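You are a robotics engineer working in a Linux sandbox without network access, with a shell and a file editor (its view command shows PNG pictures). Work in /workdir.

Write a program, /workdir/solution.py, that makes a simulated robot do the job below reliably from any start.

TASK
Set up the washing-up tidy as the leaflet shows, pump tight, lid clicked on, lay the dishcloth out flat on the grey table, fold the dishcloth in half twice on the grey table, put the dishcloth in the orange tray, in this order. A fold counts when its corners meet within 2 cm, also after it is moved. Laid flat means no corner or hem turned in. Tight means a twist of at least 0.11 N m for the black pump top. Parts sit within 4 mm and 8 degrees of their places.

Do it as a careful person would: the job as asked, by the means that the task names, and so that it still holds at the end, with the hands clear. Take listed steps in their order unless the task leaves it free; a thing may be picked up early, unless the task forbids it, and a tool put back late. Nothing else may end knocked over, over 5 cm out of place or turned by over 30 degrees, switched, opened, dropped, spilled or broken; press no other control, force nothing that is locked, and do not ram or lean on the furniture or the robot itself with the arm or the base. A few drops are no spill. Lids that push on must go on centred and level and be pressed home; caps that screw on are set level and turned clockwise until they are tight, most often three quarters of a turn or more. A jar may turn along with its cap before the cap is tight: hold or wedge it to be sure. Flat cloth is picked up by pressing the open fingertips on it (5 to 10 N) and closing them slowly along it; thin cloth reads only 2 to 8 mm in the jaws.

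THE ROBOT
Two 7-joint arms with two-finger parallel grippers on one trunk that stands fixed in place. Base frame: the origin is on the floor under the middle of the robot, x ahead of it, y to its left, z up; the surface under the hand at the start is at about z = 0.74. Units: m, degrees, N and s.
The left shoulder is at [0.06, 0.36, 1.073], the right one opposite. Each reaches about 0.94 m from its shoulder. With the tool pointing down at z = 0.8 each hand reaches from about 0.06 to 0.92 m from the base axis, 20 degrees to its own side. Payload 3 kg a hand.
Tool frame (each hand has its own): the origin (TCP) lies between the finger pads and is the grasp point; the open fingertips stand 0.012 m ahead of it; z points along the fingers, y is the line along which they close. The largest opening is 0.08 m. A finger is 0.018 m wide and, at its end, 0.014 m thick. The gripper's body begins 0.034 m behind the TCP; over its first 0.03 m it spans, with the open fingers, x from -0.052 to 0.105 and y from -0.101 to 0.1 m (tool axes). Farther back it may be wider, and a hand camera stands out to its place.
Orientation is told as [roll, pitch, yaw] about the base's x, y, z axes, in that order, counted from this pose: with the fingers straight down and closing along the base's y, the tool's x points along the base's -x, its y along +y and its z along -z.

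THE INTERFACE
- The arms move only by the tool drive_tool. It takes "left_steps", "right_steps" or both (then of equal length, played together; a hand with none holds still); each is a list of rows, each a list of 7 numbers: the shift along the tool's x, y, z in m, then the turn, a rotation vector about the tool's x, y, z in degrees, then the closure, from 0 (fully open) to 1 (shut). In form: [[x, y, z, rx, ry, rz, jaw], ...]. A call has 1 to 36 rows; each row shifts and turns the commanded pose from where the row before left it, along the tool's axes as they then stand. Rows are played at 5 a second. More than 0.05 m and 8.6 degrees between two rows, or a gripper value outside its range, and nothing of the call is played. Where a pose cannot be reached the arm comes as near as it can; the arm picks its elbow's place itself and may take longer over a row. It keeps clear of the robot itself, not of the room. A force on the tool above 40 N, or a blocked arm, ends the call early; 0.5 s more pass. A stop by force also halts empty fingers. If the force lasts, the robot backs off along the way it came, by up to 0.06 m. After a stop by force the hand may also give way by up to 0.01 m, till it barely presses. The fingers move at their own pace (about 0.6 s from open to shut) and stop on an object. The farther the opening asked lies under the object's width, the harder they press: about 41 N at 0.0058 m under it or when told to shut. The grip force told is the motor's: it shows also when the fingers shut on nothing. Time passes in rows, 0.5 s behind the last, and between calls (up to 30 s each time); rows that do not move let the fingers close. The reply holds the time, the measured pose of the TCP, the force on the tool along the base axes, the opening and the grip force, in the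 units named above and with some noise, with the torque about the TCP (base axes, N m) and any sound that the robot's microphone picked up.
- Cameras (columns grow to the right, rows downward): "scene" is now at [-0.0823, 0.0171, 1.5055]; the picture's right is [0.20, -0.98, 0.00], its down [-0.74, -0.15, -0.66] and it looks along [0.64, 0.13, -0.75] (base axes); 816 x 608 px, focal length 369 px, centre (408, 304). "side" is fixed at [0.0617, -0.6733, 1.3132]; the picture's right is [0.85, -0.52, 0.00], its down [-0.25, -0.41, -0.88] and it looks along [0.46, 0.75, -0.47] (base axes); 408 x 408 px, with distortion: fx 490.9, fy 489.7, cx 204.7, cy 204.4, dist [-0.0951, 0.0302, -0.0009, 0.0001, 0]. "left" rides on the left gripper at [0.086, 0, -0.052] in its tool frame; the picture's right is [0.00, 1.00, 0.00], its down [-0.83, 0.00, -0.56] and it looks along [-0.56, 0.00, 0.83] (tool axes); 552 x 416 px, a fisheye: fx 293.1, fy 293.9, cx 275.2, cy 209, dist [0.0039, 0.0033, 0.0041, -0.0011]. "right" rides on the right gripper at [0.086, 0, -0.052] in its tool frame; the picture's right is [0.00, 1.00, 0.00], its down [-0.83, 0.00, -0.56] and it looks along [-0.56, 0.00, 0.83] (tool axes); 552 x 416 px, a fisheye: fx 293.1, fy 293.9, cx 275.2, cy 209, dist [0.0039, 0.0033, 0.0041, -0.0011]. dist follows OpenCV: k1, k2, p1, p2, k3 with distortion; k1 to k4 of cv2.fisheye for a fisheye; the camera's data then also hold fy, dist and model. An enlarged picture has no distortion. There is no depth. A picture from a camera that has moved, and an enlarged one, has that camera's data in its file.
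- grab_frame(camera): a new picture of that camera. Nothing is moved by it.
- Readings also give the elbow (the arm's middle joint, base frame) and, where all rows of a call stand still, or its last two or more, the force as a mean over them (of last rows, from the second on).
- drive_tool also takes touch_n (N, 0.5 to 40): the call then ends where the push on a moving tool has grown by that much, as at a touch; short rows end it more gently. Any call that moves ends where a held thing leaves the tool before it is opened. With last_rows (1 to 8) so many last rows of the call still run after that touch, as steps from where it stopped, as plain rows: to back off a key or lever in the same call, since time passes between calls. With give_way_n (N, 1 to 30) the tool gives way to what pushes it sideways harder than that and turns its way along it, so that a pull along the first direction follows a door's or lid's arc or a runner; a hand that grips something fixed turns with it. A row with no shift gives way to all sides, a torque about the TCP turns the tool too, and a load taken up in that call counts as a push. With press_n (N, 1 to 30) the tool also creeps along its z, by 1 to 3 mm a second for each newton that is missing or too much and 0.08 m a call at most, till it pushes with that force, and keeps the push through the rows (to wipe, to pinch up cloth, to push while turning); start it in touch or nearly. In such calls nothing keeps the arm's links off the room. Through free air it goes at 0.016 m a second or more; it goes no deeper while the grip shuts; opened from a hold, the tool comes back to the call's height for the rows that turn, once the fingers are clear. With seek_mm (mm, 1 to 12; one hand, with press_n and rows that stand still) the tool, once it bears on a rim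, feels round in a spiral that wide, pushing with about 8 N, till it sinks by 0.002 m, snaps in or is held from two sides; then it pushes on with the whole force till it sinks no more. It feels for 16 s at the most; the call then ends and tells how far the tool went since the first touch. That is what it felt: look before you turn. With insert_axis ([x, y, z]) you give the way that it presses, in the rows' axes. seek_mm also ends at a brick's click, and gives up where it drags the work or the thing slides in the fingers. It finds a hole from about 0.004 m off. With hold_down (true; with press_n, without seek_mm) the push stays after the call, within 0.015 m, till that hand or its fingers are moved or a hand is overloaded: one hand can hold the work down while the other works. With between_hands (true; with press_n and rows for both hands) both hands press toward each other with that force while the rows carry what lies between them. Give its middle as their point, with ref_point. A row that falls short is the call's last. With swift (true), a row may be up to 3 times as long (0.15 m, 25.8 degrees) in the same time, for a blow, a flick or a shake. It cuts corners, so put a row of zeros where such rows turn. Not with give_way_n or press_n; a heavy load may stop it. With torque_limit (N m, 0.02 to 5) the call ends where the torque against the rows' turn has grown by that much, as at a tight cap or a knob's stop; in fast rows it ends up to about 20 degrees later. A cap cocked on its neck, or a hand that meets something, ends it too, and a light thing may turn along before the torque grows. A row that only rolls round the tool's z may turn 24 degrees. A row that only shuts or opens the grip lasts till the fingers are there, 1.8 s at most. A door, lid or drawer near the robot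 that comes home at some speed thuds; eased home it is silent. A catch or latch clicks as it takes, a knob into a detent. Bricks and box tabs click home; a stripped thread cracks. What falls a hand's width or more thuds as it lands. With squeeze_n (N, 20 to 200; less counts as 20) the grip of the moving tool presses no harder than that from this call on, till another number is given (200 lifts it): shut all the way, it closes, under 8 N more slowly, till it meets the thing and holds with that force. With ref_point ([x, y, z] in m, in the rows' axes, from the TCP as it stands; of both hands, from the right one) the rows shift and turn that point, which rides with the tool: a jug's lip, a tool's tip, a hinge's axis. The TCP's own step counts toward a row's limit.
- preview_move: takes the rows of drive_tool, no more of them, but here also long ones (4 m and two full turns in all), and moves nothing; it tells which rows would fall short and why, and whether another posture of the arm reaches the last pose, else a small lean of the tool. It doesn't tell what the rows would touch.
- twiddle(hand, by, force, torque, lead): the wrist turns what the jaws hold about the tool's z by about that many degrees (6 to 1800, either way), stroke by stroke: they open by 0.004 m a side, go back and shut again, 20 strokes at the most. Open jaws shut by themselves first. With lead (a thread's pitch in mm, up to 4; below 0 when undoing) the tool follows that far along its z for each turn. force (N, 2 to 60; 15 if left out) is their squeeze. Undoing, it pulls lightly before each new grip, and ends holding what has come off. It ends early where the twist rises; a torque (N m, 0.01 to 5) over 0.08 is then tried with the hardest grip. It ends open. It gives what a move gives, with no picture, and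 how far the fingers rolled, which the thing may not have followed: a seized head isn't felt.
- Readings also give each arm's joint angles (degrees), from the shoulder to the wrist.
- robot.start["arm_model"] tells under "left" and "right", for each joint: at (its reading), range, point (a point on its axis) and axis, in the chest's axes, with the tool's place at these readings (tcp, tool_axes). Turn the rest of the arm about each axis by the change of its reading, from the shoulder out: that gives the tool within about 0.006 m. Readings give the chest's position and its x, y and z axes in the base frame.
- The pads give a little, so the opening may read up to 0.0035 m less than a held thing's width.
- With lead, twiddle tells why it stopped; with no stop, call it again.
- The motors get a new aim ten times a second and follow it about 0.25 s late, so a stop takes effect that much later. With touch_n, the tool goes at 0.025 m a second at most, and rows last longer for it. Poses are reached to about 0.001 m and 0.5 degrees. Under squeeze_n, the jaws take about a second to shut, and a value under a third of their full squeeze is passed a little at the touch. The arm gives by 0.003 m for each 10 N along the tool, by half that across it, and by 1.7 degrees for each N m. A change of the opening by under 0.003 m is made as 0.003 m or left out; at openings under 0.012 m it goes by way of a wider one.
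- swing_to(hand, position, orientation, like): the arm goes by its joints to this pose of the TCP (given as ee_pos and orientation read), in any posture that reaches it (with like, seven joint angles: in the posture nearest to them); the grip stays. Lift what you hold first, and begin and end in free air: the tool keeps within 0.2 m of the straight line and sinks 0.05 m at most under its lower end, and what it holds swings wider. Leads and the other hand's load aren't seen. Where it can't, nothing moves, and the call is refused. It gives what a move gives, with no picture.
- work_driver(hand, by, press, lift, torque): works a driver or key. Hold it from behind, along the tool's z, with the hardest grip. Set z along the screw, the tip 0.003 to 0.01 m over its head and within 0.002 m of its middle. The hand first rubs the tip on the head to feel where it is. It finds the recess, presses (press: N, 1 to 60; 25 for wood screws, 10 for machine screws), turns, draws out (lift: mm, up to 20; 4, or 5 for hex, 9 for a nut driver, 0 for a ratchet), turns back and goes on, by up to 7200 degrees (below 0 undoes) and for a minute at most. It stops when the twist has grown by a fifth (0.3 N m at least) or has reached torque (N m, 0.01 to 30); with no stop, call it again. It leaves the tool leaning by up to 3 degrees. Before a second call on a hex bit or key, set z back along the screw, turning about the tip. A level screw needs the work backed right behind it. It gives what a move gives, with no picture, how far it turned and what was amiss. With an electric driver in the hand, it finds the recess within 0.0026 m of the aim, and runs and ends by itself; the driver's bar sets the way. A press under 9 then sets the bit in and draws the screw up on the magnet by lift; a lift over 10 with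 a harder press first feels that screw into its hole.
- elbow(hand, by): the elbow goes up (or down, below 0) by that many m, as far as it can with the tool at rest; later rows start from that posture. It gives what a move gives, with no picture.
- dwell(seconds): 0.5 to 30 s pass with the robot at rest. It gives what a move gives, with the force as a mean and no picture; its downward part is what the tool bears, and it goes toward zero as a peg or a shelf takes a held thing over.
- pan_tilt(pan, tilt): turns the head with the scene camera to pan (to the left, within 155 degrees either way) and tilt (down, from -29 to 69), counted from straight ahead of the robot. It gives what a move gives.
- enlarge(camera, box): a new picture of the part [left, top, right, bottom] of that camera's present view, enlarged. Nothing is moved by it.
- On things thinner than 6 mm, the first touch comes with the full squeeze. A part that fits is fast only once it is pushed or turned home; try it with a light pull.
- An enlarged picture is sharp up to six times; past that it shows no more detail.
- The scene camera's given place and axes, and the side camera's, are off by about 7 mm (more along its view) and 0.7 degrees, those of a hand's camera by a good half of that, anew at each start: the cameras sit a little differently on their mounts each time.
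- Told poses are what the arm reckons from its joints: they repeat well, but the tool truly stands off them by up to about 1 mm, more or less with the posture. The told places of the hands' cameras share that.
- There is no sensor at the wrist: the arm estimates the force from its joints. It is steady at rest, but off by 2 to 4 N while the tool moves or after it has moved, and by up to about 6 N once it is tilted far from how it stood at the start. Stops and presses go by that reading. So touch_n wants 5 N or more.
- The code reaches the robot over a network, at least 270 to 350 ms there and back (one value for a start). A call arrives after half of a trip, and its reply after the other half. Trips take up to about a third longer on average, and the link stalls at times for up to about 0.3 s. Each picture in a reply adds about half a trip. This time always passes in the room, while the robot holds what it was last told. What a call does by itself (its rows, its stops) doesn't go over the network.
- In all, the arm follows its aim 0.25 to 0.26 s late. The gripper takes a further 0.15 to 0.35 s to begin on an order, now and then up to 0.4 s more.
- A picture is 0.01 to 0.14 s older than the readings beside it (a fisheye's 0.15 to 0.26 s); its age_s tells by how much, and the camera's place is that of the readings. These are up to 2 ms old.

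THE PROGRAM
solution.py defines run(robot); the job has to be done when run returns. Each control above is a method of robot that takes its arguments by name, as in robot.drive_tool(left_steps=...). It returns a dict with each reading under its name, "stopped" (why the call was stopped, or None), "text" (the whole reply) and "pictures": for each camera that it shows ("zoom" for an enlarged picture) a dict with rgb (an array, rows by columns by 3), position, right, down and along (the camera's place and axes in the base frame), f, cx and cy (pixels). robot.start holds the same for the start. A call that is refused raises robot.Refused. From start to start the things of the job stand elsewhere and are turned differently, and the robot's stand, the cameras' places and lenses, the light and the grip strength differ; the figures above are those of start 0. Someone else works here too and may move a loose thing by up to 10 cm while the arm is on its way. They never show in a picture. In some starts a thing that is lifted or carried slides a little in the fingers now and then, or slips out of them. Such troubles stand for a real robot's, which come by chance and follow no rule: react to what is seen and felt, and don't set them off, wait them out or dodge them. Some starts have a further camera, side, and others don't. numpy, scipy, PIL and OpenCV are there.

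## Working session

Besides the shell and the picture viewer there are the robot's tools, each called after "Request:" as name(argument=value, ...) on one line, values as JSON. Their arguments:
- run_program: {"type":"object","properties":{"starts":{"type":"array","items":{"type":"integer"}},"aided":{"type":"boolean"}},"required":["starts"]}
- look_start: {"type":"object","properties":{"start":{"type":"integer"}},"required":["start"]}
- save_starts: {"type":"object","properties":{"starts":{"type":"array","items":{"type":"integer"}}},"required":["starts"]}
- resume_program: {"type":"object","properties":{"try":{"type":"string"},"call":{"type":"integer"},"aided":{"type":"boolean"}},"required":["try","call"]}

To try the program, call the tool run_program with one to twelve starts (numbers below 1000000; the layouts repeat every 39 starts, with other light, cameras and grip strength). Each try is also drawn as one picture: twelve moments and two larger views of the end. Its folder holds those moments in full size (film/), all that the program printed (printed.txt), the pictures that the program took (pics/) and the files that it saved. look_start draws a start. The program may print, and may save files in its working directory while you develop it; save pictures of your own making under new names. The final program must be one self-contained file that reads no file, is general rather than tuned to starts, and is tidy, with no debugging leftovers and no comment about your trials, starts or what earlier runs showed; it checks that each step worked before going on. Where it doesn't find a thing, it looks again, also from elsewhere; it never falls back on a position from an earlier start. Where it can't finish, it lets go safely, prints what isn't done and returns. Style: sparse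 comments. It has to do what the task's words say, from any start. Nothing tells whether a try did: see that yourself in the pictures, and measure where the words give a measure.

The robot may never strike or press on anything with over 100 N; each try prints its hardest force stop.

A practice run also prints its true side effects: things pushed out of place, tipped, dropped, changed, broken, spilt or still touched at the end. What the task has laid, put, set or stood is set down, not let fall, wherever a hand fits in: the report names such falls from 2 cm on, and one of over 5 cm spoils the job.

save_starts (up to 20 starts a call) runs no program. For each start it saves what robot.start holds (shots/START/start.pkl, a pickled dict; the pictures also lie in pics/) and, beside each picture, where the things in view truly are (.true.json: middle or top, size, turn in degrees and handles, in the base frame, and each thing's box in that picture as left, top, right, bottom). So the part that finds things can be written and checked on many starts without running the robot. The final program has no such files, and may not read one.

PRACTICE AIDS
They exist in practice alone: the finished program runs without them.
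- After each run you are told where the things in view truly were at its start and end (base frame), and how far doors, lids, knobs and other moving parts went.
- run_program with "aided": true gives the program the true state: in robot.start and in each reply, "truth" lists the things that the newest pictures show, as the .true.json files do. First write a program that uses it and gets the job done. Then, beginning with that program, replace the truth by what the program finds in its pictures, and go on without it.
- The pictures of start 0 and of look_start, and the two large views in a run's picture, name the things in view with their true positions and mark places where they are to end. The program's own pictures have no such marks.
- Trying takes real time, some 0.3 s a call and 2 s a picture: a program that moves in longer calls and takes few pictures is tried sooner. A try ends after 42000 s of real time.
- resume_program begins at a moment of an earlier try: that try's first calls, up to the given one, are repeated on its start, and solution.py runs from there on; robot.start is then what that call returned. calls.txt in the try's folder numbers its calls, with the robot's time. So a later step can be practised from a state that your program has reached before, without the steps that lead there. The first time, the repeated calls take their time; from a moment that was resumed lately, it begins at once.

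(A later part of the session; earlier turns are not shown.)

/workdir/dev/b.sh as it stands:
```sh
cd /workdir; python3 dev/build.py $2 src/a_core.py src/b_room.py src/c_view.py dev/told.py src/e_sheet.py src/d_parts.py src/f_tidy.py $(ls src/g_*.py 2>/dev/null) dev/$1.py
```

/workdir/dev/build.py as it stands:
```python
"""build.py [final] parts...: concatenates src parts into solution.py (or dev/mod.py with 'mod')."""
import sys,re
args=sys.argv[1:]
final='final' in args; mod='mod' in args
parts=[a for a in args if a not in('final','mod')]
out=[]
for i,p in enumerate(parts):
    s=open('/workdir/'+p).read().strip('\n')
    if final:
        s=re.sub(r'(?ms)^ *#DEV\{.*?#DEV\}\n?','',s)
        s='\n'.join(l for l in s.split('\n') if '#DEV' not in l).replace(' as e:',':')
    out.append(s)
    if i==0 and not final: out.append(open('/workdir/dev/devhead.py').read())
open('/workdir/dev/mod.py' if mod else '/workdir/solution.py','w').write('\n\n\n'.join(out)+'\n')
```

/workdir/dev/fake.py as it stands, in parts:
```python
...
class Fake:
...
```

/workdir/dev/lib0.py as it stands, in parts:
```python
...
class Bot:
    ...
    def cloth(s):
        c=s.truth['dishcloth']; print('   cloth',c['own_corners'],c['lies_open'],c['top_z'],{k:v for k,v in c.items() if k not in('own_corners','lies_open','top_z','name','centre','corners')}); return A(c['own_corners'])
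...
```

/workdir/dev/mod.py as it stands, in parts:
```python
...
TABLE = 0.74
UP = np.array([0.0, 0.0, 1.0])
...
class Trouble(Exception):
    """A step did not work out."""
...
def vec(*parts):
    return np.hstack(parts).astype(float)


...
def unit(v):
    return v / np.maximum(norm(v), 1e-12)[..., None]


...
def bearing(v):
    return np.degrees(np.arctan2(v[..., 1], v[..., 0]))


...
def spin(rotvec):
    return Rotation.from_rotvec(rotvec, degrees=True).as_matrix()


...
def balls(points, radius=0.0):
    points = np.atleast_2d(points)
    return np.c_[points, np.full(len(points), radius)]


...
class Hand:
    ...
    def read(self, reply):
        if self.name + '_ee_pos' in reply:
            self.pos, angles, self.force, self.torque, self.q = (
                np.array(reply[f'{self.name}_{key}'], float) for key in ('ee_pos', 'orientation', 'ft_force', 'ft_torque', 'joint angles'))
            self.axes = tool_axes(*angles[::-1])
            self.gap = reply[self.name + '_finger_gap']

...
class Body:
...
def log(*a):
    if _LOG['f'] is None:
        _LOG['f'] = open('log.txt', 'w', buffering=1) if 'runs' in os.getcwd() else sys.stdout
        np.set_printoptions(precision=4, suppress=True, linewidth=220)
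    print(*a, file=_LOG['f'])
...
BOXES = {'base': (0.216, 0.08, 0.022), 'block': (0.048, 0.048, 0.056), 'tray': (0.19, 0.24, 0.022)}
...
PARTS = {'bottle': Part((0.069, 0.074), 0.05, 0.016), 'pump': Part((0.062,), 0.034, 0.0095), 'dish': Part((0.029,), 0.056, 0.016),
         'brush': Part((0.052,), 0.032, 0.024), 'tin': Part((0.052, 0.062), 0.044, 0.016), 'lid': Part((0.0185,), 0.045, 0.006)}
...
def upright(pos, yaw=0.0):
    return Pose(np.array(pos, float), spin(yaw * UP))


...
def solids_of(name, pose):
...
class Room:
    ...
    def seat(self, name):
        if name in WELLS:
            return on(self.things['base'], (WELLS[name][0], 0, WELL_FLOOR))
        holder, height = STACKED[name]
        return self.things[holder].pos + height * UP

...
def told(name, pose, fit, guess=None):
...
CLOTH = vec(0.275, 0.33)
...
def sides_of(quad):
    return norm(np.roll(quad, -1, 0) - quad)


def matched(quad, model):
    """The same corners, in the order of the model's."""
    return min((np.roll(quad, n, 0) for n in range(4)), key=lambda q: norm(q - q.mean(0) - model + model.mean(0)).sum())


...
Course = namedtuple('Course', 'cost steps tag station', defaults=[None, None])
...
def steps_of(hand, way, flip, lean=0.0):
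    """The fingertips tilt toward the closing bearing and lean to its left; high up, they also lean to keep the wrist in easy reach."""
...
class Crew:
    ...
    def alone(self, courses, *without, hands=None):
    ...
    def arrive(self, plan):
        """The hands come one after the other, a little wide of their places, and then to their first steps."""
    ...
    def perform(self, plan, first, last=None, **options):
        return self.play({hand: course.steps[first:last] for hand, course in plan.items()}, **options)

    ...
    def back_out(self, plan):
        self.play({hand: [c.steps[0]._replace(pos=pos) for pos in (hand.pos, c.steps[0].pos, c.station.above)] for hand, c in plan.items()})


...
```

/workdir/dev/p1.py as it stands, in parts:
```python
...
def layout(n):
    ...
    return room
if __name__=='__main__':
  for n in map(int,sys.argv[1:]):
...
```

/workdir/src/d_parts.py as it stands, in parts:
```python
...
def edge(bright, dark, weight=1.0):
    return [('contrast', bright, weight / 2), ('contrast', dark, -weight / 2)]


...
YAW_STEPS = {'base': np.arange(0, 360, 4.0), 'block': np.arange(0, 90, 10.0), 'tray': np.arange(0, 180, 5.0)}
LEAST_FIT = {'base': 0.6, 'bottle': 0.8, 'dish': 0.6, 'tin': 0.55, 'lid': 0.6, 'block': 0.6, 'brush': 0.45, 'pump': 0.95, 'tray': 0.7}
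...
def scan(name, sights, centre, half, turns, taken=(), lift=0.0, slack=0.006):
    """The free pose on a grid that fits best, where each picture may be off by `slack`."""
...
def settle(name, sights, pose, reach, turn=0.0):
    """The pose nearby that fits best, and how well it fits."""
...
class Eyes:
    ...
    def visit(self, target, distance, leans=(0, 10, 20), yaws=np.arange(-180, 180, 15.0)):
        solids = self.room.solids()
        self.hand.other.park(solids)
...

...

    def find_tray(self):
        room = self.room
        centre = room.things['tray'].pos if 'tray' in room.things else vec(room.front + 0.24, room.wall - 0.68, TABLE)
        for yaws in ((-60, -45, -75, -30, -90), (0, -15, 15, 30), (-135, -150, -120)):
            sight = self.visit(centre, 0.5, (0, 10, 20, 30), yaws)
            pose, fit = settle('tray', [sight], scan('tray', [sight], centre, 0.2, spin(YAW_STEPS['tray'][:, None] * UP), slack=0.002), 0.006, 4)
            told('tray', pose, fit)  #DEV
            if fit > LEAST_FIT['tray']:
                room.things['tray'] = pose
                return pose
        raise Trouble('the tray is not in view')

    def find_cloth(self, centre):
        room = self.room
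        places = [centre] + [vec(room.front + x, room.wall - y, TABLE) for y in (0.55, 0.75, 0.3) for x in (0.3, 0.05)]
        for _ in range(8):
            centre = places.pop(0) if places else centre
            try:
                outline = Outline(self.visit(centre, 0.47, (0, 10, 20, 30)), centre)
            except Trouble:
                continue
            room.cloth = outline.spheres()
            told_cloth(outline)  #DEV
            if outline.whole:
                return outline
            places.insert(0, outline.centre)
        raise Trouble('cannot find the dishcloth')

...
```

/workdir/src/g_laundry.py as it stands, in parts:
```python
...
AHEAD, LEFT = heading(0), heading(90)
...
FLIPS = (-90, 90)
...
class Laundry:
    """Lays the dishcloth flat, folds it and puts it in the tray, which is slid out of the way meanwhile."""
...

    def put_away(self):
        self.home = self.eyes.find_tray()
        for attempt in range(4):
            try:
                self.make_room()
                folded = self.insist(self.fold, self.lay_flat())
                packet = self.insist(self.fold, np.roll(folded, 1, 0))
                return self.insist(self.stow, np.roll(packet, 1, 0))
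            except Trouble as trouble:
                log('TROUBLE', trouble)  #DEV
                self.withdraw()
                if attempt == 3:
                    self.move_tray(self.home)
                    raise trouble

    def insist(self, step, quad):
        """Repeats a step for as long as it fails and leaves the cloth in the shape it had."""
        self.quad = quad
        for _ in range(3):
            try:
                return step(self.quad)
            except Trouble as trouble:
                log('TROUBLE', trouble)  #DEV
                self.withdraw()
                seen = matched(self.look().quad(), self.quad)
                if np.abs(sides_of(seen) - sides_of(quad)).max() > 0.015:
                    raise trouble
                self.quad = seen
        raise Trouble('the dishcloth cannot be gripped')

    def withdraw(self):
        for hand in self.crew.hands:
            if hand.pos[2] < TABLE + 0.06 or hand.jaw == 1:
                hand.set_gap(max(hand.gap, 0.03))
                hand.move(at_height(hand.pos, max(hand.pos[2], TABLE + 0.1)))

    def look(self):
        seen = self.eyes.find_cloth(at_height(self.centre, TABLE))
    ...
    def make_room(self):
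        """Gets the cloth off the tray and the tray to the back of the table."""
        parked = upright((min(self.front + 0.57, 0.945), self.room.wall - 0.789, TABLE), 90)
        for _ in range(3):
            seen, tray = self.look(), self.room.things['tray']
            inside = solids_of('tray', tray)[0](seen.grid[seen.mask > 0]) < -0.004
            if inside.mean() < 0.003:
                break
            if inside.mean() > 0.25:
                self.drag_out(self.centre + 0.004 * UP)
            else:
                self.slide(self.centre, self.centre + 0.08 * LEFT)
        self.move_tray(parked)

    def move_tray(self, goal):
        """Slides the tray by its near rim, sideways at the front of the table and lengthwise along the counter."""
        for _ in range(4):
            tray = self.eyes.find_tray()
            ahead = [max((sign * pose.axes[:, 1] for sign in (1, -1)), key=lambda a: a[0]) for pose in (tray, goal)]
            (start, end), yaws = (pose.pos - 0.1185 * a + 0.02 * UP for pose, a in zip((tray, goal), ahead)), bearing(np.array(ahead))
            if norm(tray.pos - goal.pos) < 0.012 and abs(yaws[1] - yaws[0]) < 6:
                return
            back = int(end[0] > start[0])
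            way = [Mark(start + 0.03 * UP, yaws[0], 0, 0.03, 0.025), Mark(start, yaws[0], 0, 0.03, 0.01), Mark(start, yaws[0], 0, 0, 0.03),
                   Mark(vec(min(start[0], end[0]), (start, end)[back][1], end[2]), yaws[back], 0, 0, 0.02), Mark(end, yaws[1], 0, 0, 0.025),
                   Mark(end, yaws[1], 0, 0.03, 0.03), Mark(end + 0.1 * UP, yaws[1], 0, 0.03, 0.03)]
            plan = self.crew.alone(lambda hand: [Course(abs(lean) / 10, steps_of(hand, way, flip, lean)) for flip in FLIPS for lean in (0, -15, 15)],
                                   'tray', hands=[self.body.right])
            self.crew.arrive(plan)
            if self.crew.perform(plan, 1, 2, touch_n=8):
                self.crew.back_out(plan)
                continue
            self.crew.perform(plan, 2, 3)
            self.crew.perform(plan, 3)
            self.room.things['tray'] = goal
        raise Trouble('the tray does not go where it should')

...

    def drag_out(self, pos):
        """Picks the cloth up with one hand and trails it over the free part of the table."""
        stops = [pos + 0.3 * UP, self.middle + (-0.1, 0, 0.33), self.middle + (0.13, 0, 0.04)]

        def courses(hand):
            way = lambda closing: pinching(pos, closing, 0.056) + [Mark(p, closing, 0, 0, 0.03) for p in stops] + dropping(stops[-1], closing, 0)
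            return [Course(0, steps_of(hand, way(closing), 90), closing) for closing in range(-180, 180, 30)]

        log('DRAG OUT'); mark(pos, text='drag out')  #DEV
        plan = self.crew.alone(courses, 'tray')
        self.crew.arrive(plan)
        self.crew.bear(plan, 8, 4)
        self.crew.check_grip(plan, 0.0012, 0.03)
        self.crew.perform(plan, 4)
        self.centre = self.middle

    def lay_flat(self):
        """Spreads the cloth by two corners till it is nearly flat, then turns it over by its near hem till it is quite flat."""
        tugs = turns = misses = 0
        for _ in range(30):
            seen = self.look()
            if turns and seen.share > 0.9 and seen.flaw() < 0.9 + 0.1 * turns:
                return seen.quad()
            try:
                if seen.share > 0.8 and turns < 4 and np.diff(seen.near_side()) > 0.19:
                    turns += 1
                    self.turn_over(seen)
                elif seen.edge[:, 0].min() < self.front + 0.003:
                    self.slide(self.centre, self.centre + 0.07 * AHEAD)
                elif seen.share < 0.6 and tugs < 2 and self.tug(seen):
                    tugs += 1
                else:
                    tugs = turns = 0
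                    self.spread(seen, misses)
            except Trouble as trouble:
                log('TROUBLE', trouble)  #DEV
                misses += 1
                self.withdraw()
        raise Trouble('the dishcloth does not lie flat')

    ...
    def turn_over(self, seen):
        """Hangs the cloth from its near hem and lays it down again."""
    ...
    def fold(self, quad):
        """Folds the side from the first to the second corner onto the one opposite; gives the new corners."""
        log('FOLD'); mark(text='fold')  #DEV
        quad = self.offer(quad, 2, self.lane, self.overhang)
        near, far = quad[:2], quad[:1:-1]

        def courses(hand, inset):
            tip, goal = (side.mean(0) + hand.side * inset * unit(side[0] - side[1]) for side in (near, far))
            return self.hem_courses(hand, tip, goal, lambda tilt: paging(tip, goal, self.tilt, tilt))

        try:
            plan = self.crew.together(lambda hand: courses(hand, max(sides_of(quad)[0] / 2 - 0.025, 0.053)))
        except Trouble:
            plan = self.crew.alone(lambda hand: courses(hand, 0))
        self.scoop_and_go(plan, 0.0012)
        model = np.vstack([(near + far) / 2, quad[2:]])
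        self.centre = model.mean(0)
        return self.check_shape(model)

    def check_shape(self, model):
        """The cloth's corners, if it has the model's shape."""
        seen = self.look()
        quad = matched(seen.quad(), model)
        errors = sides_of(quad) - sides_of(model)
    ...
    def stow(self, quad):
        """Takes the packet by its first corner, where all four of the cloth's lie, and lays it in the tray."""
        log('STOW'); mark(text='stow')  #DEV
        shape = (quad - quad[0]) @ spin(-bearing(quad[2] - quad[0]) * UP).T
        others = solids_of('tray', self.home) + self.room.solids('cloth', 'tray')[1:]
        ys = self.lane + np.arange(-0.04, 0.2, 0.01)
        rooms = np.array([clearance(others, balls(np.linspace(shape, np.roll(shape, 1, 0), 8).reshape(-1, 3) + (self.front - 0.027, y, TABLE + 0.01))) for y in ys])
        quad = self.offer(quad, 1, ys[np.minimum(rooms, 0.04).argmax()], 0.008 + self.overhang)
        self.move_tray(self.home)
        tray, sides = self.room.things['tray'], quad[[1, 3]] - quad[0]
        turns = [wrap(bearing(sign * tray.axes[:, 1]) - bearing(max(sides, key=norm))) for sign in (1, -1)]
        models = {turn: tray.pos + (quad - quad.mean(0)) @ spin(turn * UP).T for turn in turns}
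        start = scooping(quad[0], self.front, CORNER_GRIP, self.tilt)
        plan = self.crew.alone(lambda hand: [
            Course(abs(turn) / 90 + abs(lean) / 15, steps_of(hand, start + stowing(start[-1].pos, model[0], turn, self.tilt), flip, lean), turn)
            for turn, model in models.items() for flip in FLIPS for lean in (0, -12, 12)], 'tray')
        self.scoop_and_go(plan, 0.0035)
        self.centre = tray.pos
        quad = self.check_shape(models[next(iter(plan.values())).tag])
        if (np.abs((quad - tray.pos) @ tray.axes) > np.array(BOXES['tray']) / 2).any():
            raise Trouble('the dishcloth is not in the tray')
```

```bash
cd /workdir && grep -h "g0.00" runs/016_start0/log.txt | head -3 | cut -c1-200; python3 - <<'E'
s=open('/workdir/src/g_laundry.py').read()
a=s.index("    def put_away(self):"); b=s.index("    def withdraw(self):")
s=s[:a]+'''    def put_away(self):
        self.home = self.eyes.find_tray()
        for attempt in range(4):
            try:
                self.make_room()
                quad = self.lay_flat()
                for step in (self.fold, self.fold, self.stow):
                    quad = np.roll(self.check_shape(self.insist(step, quad)), 1, 0)
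                tray = self.room.things['tray']
                if (np.abs((quad - tray.pos) @ tray.axes) > np.array(BOXES['tray']) / 2).any():
                    raise Trouble('the dishcloth is not in the tray')
                return
            except Trouble as trouble:
                log('TROUBLE', trouble)  #DEV
                self.withdraw()
                if attempt == 3:
                    self.move_tray(self.home)
                    raise trouble

    def insist(self, step, quad):
        """Repeats a step that fails, for as long as the cloth keeps its shape."""
        self.quad = quad
        for _ in range(3):
            try:
                return step(self.quad)
            except Trouble as trouble:
                log('TROUBLE', trouble)  #DEV
                self.withdraw()
                seen = self.look()
                if self.pull_in(seen):
                    seen = self.look()
                self.quad = matched(seen.quad(), self.quad)
                if np.abs(sides_of(self.quad) - sides_of(quad)).max() > 0.01:
                    raise trouble
        raise Trouble('the dishcloth cannot be gripped')

'''+s[b:]
s=s.replace("solids_of('tray', tray)[0](seen.grid[seen.mask > 0])","solids_of('tray', tray)[0](seen.grid[seen.mask > 0] + 0.008 * UP)")
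s=s.replace('''            self.crew.arrive(plan)
            if self.crew.perform(plan, 1, 2, touch_n=8):
                self.crew.back_out(plan)
                continue
            self.crew.perform(plan, 2, 3)
            self.crew.perform(plan, 3)
            self.room.things['tray'] = goal
''','''            crew.arrive(plan)
            if crew.perform(plan, 1, 2, touch_n=8) or crew.perform(plan, 2, 3) or hand.gap < 0.001:
                crew.back_out(plan)
            else:
                crew.perform(plan, 3)
                self.room.things['tray'] = goal
''')
s=s.replace('''            plan = self.crew.alone(lambda hand: [Course(abs(lean) / 10, steps_of(hand, way, flip, lean)) for flip in FLIPS for lean in (0, -15, 15)],
                                   'tray', hands=[self.body.right])
''','''            courses = [Course(abs(lean) / 10, steps_of(hand, way, flip, lean)) for flip in FLIPS for lean in (0, -15, 15)]
            plan = crew.alone(lambda _: courses, 'tray', hands=[hand])
''')
s=s.replace('''lengthwise along the counter."""
''','''lengthwise along the counter."""
        crew, hand = self.crew, self.body.right
''')
s=s.replace('''    def drag_out(self, pos):''','''    def pull_in(self, seen):
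        """Slides the cloth onto the table if it hangs over the edge; gives whether it did."""
        overhangs = seen.edge[:, 0].min() < self.front + 0.003
        if overhangs:
            start = vec(max(self.centre[0], self.front + 0.04), self.centre[1:])
            self.slide(start, start + 0.05 * AHEAD)
        return overhangs

    def drag_out(self, pos):''')
s=s.replace('''                elif seen.edge[:, 0].min() < self.front + 0.003:
                    self.slide(self.centre, self.centre + 0.07 * AHEAD)
''','''                elif self.pull_in(seen):
                    continue
''')
s=s.replace('''        self.centre = model.mean(0)
        return self.check_shape(model)

    def check_shape(self, model):
        """The cloth's corners, if it has the model's shape."""
        seen = self.look()
''','''        return model

    def check_shape(self, model):
        """The cloth's corners, if it has the model's shape."""
        self.centre = model.mean(0)
        seen = self.look()
''').replace('''        model = np.vstack([(near + far) / 2, quad[2:]])
        return model
''','''        return np.vstack([(near + far) / 2, quad[2:]])
''').replace("gives the new corners.","gives where the corners should then be.")
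a=s.index("        self.centre = tray.pos\n")
s=s[:a]+"        return models[next(iter(plan.values())).tag]\n"
open('/workdir/src/g_laundry.py','w').write(s)
s=open('/workdir/src/d_parts.py').read()
a=s.index("    def find_tray(self):"); b=s.index("    def find_cloth(")
s=s[:a]+'''    def find_tray(self):
        room = self.room
        places = [vec(room.front + x, room.wall - y, TABLE) for x, y in ((0.24, 0.72), (0.42, 0.76), (0.2, 0.6))]
        places.insert(0, room.things['tray'].pos if 'tray' in room.things else places[0])
        for centre, yaw in zip(places, (-60, 0, -45, -120)):
            sight = self.visit(centre, 0.5, (0, 10, 20, 30), yaw + np.array([0, 15, -15, 30, -30]))
            pose, fit = settle('tray', [sight], scan('tray', [sight], centre, 0.2, spin(YAW_STEPS['tray'][:, None] * UP), slack=0.002), 0.006, 4)
            told('tray', pose, fit)  #DEV
            if fit > LEAST_FIT['tray']:
                room.things['tray'] = pose
                return pose
        raise Trouble('the tray is not in view')

'''+s[b:]
open('/workdir/src/d_parts.py','w').write(s)
E
cat > dev/p5.py <<'E'
"""Planning of the cloth steps on the saved layouts, with an ideal cloth."""
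from p1 import *
class F3(Fake):
    def reply(s):
        r=Fake.reply(s)
        for n in ('left','right'):
            if s.gap[n]<0.001: r[n+'_finger_gap']=0.004
        return r
class Seen:
    def __init__(s,q): s.q=q; s.centre=q.mean(0); s.edge=q; s.share=1
    def quad(s):
        q=s.q[np.argsort(bearing(s.q-s.q.mean(0)))]; return np.roll(q,-(np.roll(q,-1,0)-q)[:,1].argmin(),0).copy()
    def near_side(s): return np.array([0,sides_of(s.quad())[0]])
class E(Eyes):
    def look(s,wide=False): return None
    def find_tray(s):
        s.visit(s.room.things['tray'].pos,0.5,(0,10,20,30),-60+np.array([0,15,-15,30,-30])); return s.room.things['tray']
    def find_cloth(s,centre):
        s.visit(centre,0.47,(0,10,20,30)); q=s.q
        s.room.cloth=balls(np.linspace(np.linspace(q[0],q[1],8),np.linspace(q[3],q[2],8),8).reshape(-1,3)+.011*UP,.02); return Seen(q)
class L(Laundry):
    def slide(s,start,end,turn=0.0,gap=0.07):
        Laundry.slide(s,start,end,turn,gap); s.eyes.q=end-0.003*unit(end-start)+(s.eyes.q-start)@spin(turn*UP).T
def assembled(n):
    room=layout(n)
    for name in PARTS:
        room.things[name]=upright(room.seat(name),bearing(room.things['base'].axes[:,0])-90); room.fitted.append(name)
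    return room
def rect(front,y,length,width,yaw=0):
    return vec(front+.016+length/2,y,TABLE)+np.array([(-1,1,0),(-1,-1,0),(1,-1,0),(1,1,0)])*(length/2,width/2,0)@spin(yaw*UP).T
if __name__=='__main__':
  mod.trace=lambda *a:None
  out=[]
  mod.log=lambda *a: out.append(' '.join(map(str,a)).replace('   PLAN ','').replace('np.float64','').replace(', ',',')) if 'PLAN' in str(a[0]) and ('both' in a[0] or float(a[0].split()[-1])>4) else None
  for n in map(int,sys.argv[1:]):
   for length,width in (CLOTH[::-1],CLOTH):
    f=F3(n); body=Body(f); room=assembled(n); eyes=E(body,room); job=L(body,room,eyes); t0=time.process_time(); out.clear()
    try:
        job.home=eyes.find_tray()
        job.move_tray(upright((min(job.front+0.57,0.945),room.wall-0.789,TABLE),90))
        eyes.q=rect(room.front,job.lane,length,width,3); job.centre=job.middle
        out.append('T'); job.turn_over(job.look()); quad=eyes.q=rect(room.front,job.lane,length,width)
        for step in (job.fold,job.fold,job.stow):
            out.append(step.__name__[0].upper()); eyes.q=step(quad); quad=np.roll(job.check_shape(eyes.q),1,0)
    except Trouble as e: out.append('!!! %s'%e)
    print(n,'%.2f'%room.front,length,'t %.0f cpu %.0f'%(f.t,time.process_time()-t0),' | '.join(out),flush=True)
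E
sh dev/b.sh r_cloth mod && cd dev && OMP_NUM_THREADS=1 python3 p5.py 0 8 12 1
```

```text
  #22 t47.0 drive[1]  R[0.4379,-0.1683,0.7603] o[-0.1,0.1,-95.9] F[1.0,-3.0,-0.2] T[0.29,-0.04,0.18] g0.0028  
  #23 t51.5 drive[18]  R[0.827,-0.1889,0.7599] o[-0.1,0.1,-90.2] F[0.2,-1.2,-0.2] T[0.1,-0.23,0.11] g0.0028  
  #28 t61.0 drive[1]  R[0.6839,0.0138,1.1149] o[0.0,22.1,-60.2] F[0.3,-1.9,-0.3] T[0.02,-0.04,0.22] g0.0000  
0 0.39 0.33 t 27 cpu 0 !!! there is no free way for the left arm
0 0.39 0.275 t 27 cpu 0 !!! there is no free way for the left arm
8 0.24 0.33 t 45 cpu 2 T | both 95.9 (-90,12,25) (-90,0,25) apart 0.038 | !!! the hands cannot do that together
8 0.24 0.275 t 45 cpu 1 T | both 96.5 (-90,12,5) (90,-24,25) apart 0.022 | !!! the hands cannot do that together
12 0.44 0.33 t 22 cpu 0 !!! there is no free way for the left arm
12 0.44 0.275 t 22 cpu 0 !!! there is no free way for the left arm
1 0.29 0.33 t 23 cpu 0 !!! there is no free way for the left arm
1 0.29 0.275 t 23 cpu 0 !!! there is no free way for the left arm
```

```bash
cd /workdir && python3 - <<'E'
s=open('/workdir/src/d_parts.py').read()
s=s.replace('''        for centre, yaw in zip(places, (-60, 0, -45, -120)):
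            sight = self.visit(centre, 0.5, (0, 10, 20, 30), yaw + np.array([0, 15, -15, 30, -30]))
''','''        for centre, yaw in zip(places, (-45, 0, -30, -60)):
            sight = self.visit(centre, 0.5, (0, 10, 20, 30, 40, 50), yaw + np.array([0, 15, -15, 30, -30]))
''')
open('/workdir/src/d_parts.py','w').write(s)
s=open('/workdir/dev/p5.py').read()
s=s.replace("(0,10,20,30),-60+","(0,10,20,30,40,50),-45+")
open('/workdir/dev/p5.py','w').write(s)
E
sh dev/b.sh r_cloth mod && cd dev && (OMP_NUM_THREADS=1 python3 p5.py 0 1 2 3 4 5 6 7 9 10 > /tmp/a.txt & OMP_NUM_THREADS=1 python3 p5.py 11 12 13 14 15 16 17 18 19 > /tmp/b.txt; wait; cat /tmp/a.txt /tmp/b.txt | sed 's/ apart 0.0/ a/g; s/both //g')
```

```text
0 0.39 0.33 t 233 cpu 6 T | 6.3 (-90,0,5) (90,0,15) a26 | F | 2.5 (-90,0,25) (90,0,25) a50 | F | 3.9 (-90,-12,25) (90,0,25) a15 | S
0 0.39 0.275 t 240 cpu 5 T | 4.0 (-90,0,25) (90,-12,25) a34 | F | 3.0 (-90,0,25) (90,0,25) apart 0.107 | F | 5.7 (-90,-12,25) (90,0,15) a06 | S
1 0.29 0.33 t 46 cpu 1 T | 53.3 (-90,0,25) (90,-12,5) a05 | !!! the hands cannot do that together
1 0.29 0.275 t 46 cpu 1 T | 52.8 (-90,0,25) (90,-24,15) a12 | !!! the hands cannot do that together
2 0.29 0.33 t 49 cpu 1 T | 53.2 (-90,0,25) (90,-12,5) a05 | !!! the hands cannot do that together
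2 0.29 0.275 t 49 cpu 1 T | 52.8 (-90,0,25) (90,-24,15) a13 | !!! the hands cannot do that together
3 0.29 0.33 t 46 cpu 1 T | 53.3 (-90,0,25) (90,-12,5) a05 | !!! the hands cannot do that together
3 0.29 0.275 t 46 cpu 1 T | 52.8 (-90,0,25) (90,-24,15) a12 | !!! the hands cannot do that together
4 0.39 0.33 t 193 cpu 5 T | 7.6 (-90,0,15) (90,-12,5) a12 | F | 4.2 (-90,0,25) (90,-12,15) a26 | F | 44.7 (-90,0,25) (90,0,25) apart -0.031 | S | !!! neither hand can do that
4 0.39 0.275 t 182 cpu 5 T | 6.0 (-90,0,25) (90,-24,15) a27 | F | 4.2 (-90,0,25) (90,-24,25) a40 | F | 46.5 (-90,0,15) (90,0,15) apart -0.043 | S | !!! neither hand can do that
5 0.34 0.33 t 231 cpu 6 T | 8.8 (-90,12,5) (90,0,25) a06 | F | 3.3 (-90,0,25) (90,0,25) a40 | F | 44.7 (-90,0,25) (90,0,25) apart -0.035 | S
5 0.34 0.275 t 236 cpu 6 T | 7.2 (-90,12,25) (90,0,25) a13 | F | 6.2 (-90,12,25) (90,-12,25) a30 | F | 44.7 (-90,0,25) (90,0,25) apart -0.054 | S
6 0.34 0.33 t 42 cpu 1 T | 50.1 (-90,0,25) (90,-12,5) a14 | !!! the hands cannot do that together
6 0.34 0.275 t 234 cpu 6 T | 10.0 (-90,24,25) (90,-12,5) a10 | F | 4.9 (-90,0,25) (90,-12,25) a65 | F | 44.9 (-90,0,25) (90,0,25) apart -0.054 | S
7 0.34 0.33 t 234 cpu 6 T | 8.8 (-90,12,5) (90,0,25) a07 | F | 3.3 (-90,0,25) (90,0,25) a41 | F | 44.8 (-90,0,25) (90,0,25) apart -0.034 | S
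7 0.34 0.275 t 242 cpu 6 T | 7.2 (-90,12,25) (90,0,25) a14 | F | 6.2 (-90,12,25) (90,-12,25) a30 | F | 44.7 (-90,0,25) (90,0,25) apart -0.054 | S
9 0.39 0.33 t 220 cpu 5 T | 7.3 (-90,0,15) (90,0,15) a17 | F | 2.5 (-90,0,25) (90,0,25) a50 | F | 3.9 (-90,-12,25) (90,0,25) a15 | S
9 0.39 0.275 t 191 cpu 5 T | 4.1 (-90,12,25) (90,0,25) a32 | F | 3.1 (-90,0,25) (90,-12,25) a72 | F | 5.7 (-90,-12,25) (90,0,15) a06 | S | !!! neither hand can do that
10 0.29 0.33 t 47 cpu 1 T | 52.2 (-90,24,5) (90,-24,15) apart -0.082 | !!! the hands cannot do that together
10 0.29 0.275 t 232 cpu 6 T | 12.0 (-90,24,25) (90,-12,-5) a16 | F | 8.4 (-90,12,25) (90,-12,25) a23 | F | 45.7 (-90,0,25) (90,0,25) apart -0.066 | S | right 5.3 -140.1944289077348
11 0.29 0.33 t 45 cpu 2 T | 53.3 (-90,0,25) (90,-12,5) a05 | !!! the hands cannot do that together
11 0.29 0.275 t 45 cpu 2 T | 52.8 (-90,0,25) (90,-24,15) a13 | !!! the hands cannot do that together
12 0.44 0.33 t 227 cpu 6 T | 13.8 (-90,0,-5) (-90,24,5) a91 | F | 6.3 (-90,0,5) (90,0,15) a65 | F | 3.9 (-90,-12,25) (90,0,25) a14 | S
12 0.44 0.275 t 193 cpu 6 T | 4.1 (-90,0,15) (90,0,15) a76 | F | 2.3 (-90,0,25) (90,0,25) apart 0.109 | F | 8.6 (-90,0,5) (90,12,15) a06 | S | !!! neither hand can do that
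13 0.34 0.33 t 228 cpu 6 T | 8.8 (-90,12,5) (90,0,25) a06 | F | 3.3 (-90,0,25) (90,0,25) a41 | F | 44.7 (-90,0,25) (90,0,25) apart -0.035 | S
13 0.34 0.275 t 239 cpu 6 T | 7.2 (-90,12,25) (90,0,25) a13 | F | 6.1 (-90,12,25) (90,-12,25) a30 | F | 44.7 (-90,0,25) (90,0,25) apart -0.054 | S
14 0.39 0.33 t 227 cpu 6 T | 7.9 (-90,0,5) (90,0,15) a27 | F | 2.6 (-90,0,25) (90,0,25) a50 | F | 3.9 (-90,-12,25) (90,0,25) a15 | S
14 0.39 0.275 t 228 cpu 6 T | 4.1 (-90,12,25) (90,0,25) a32 | F | 3.1 (-90,0,25) (90,-12,25) a72 | F | 5.7 (-90,-12,25) (90,0,15) a06 | S
15 0.29 0.33 t 46 cpu 1 T | 53.3 (-90,0,25) (90,-12,5) a05 | !!! the hands cannot do that together
15 0.29 0.275 t 46 cpu 1 T | 52.8 (-90,0,25) (90,-24,15) a12 | !!! the hands cannot do that together
16 0.39 0.33 t 226 cpu 5 T | 6.3 (-90,0,5) (90,0,15) a26 | F | 2.5 (-90,0,25) (90,0,25) a50 | F | 3.9 (-90,-12,25) (90,0,25) a15 | S
16 0.39 0.275 t 204 cpu 5 T | 4.1 (-90,0,25) (90,-12,25) a34 | F | 3.0 (-90,0,25) (90,0,25) apart 0.107 | F | 5.7 (-90,-12,25) (90,0,15) a06 | S | !!! neither hand can do that
17 0.29 0.33 t 46 cpu 1 T | 53.3 (-90,0,25) (90,-12,5) a05 | !!! the hands cannot do that together
17 0.29 0.275 t 46 cpu 1 T | 52.8 (-90,0,25) (90,-24,15) a12 | !!! the hands cannot do that together
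18 0.29 0.33 t 45 cpu 1 T | 53.2 (-90,0,25) (90,-12,5) a05 | !!! the hands cannot do that together
18 0.29 0.275 t 45 cpu 1 T | 52.8 (-90,0,25) (90,-24,15) a13 | !!! the hands cannot do that together
19 0.39 0.33 t 232 cpu 5 T | 6.4 (-90,0,5) (90,0,15) a26 | F | 2.5 (-90,0,25) (90,0,25) a50 | F | 3.9 (-90,-12,25) (90,0,25) a15 | S
19 0.39 0.275 t 237 cpu 5 T | 4.4 (-90,0,25) (90,-12,25) a34 | F | 3.0 (-90,0,25) (90,0,25) apart 0.107 | F | 5.6 (-90,-12,25) (90,0,15) a06 | S
```

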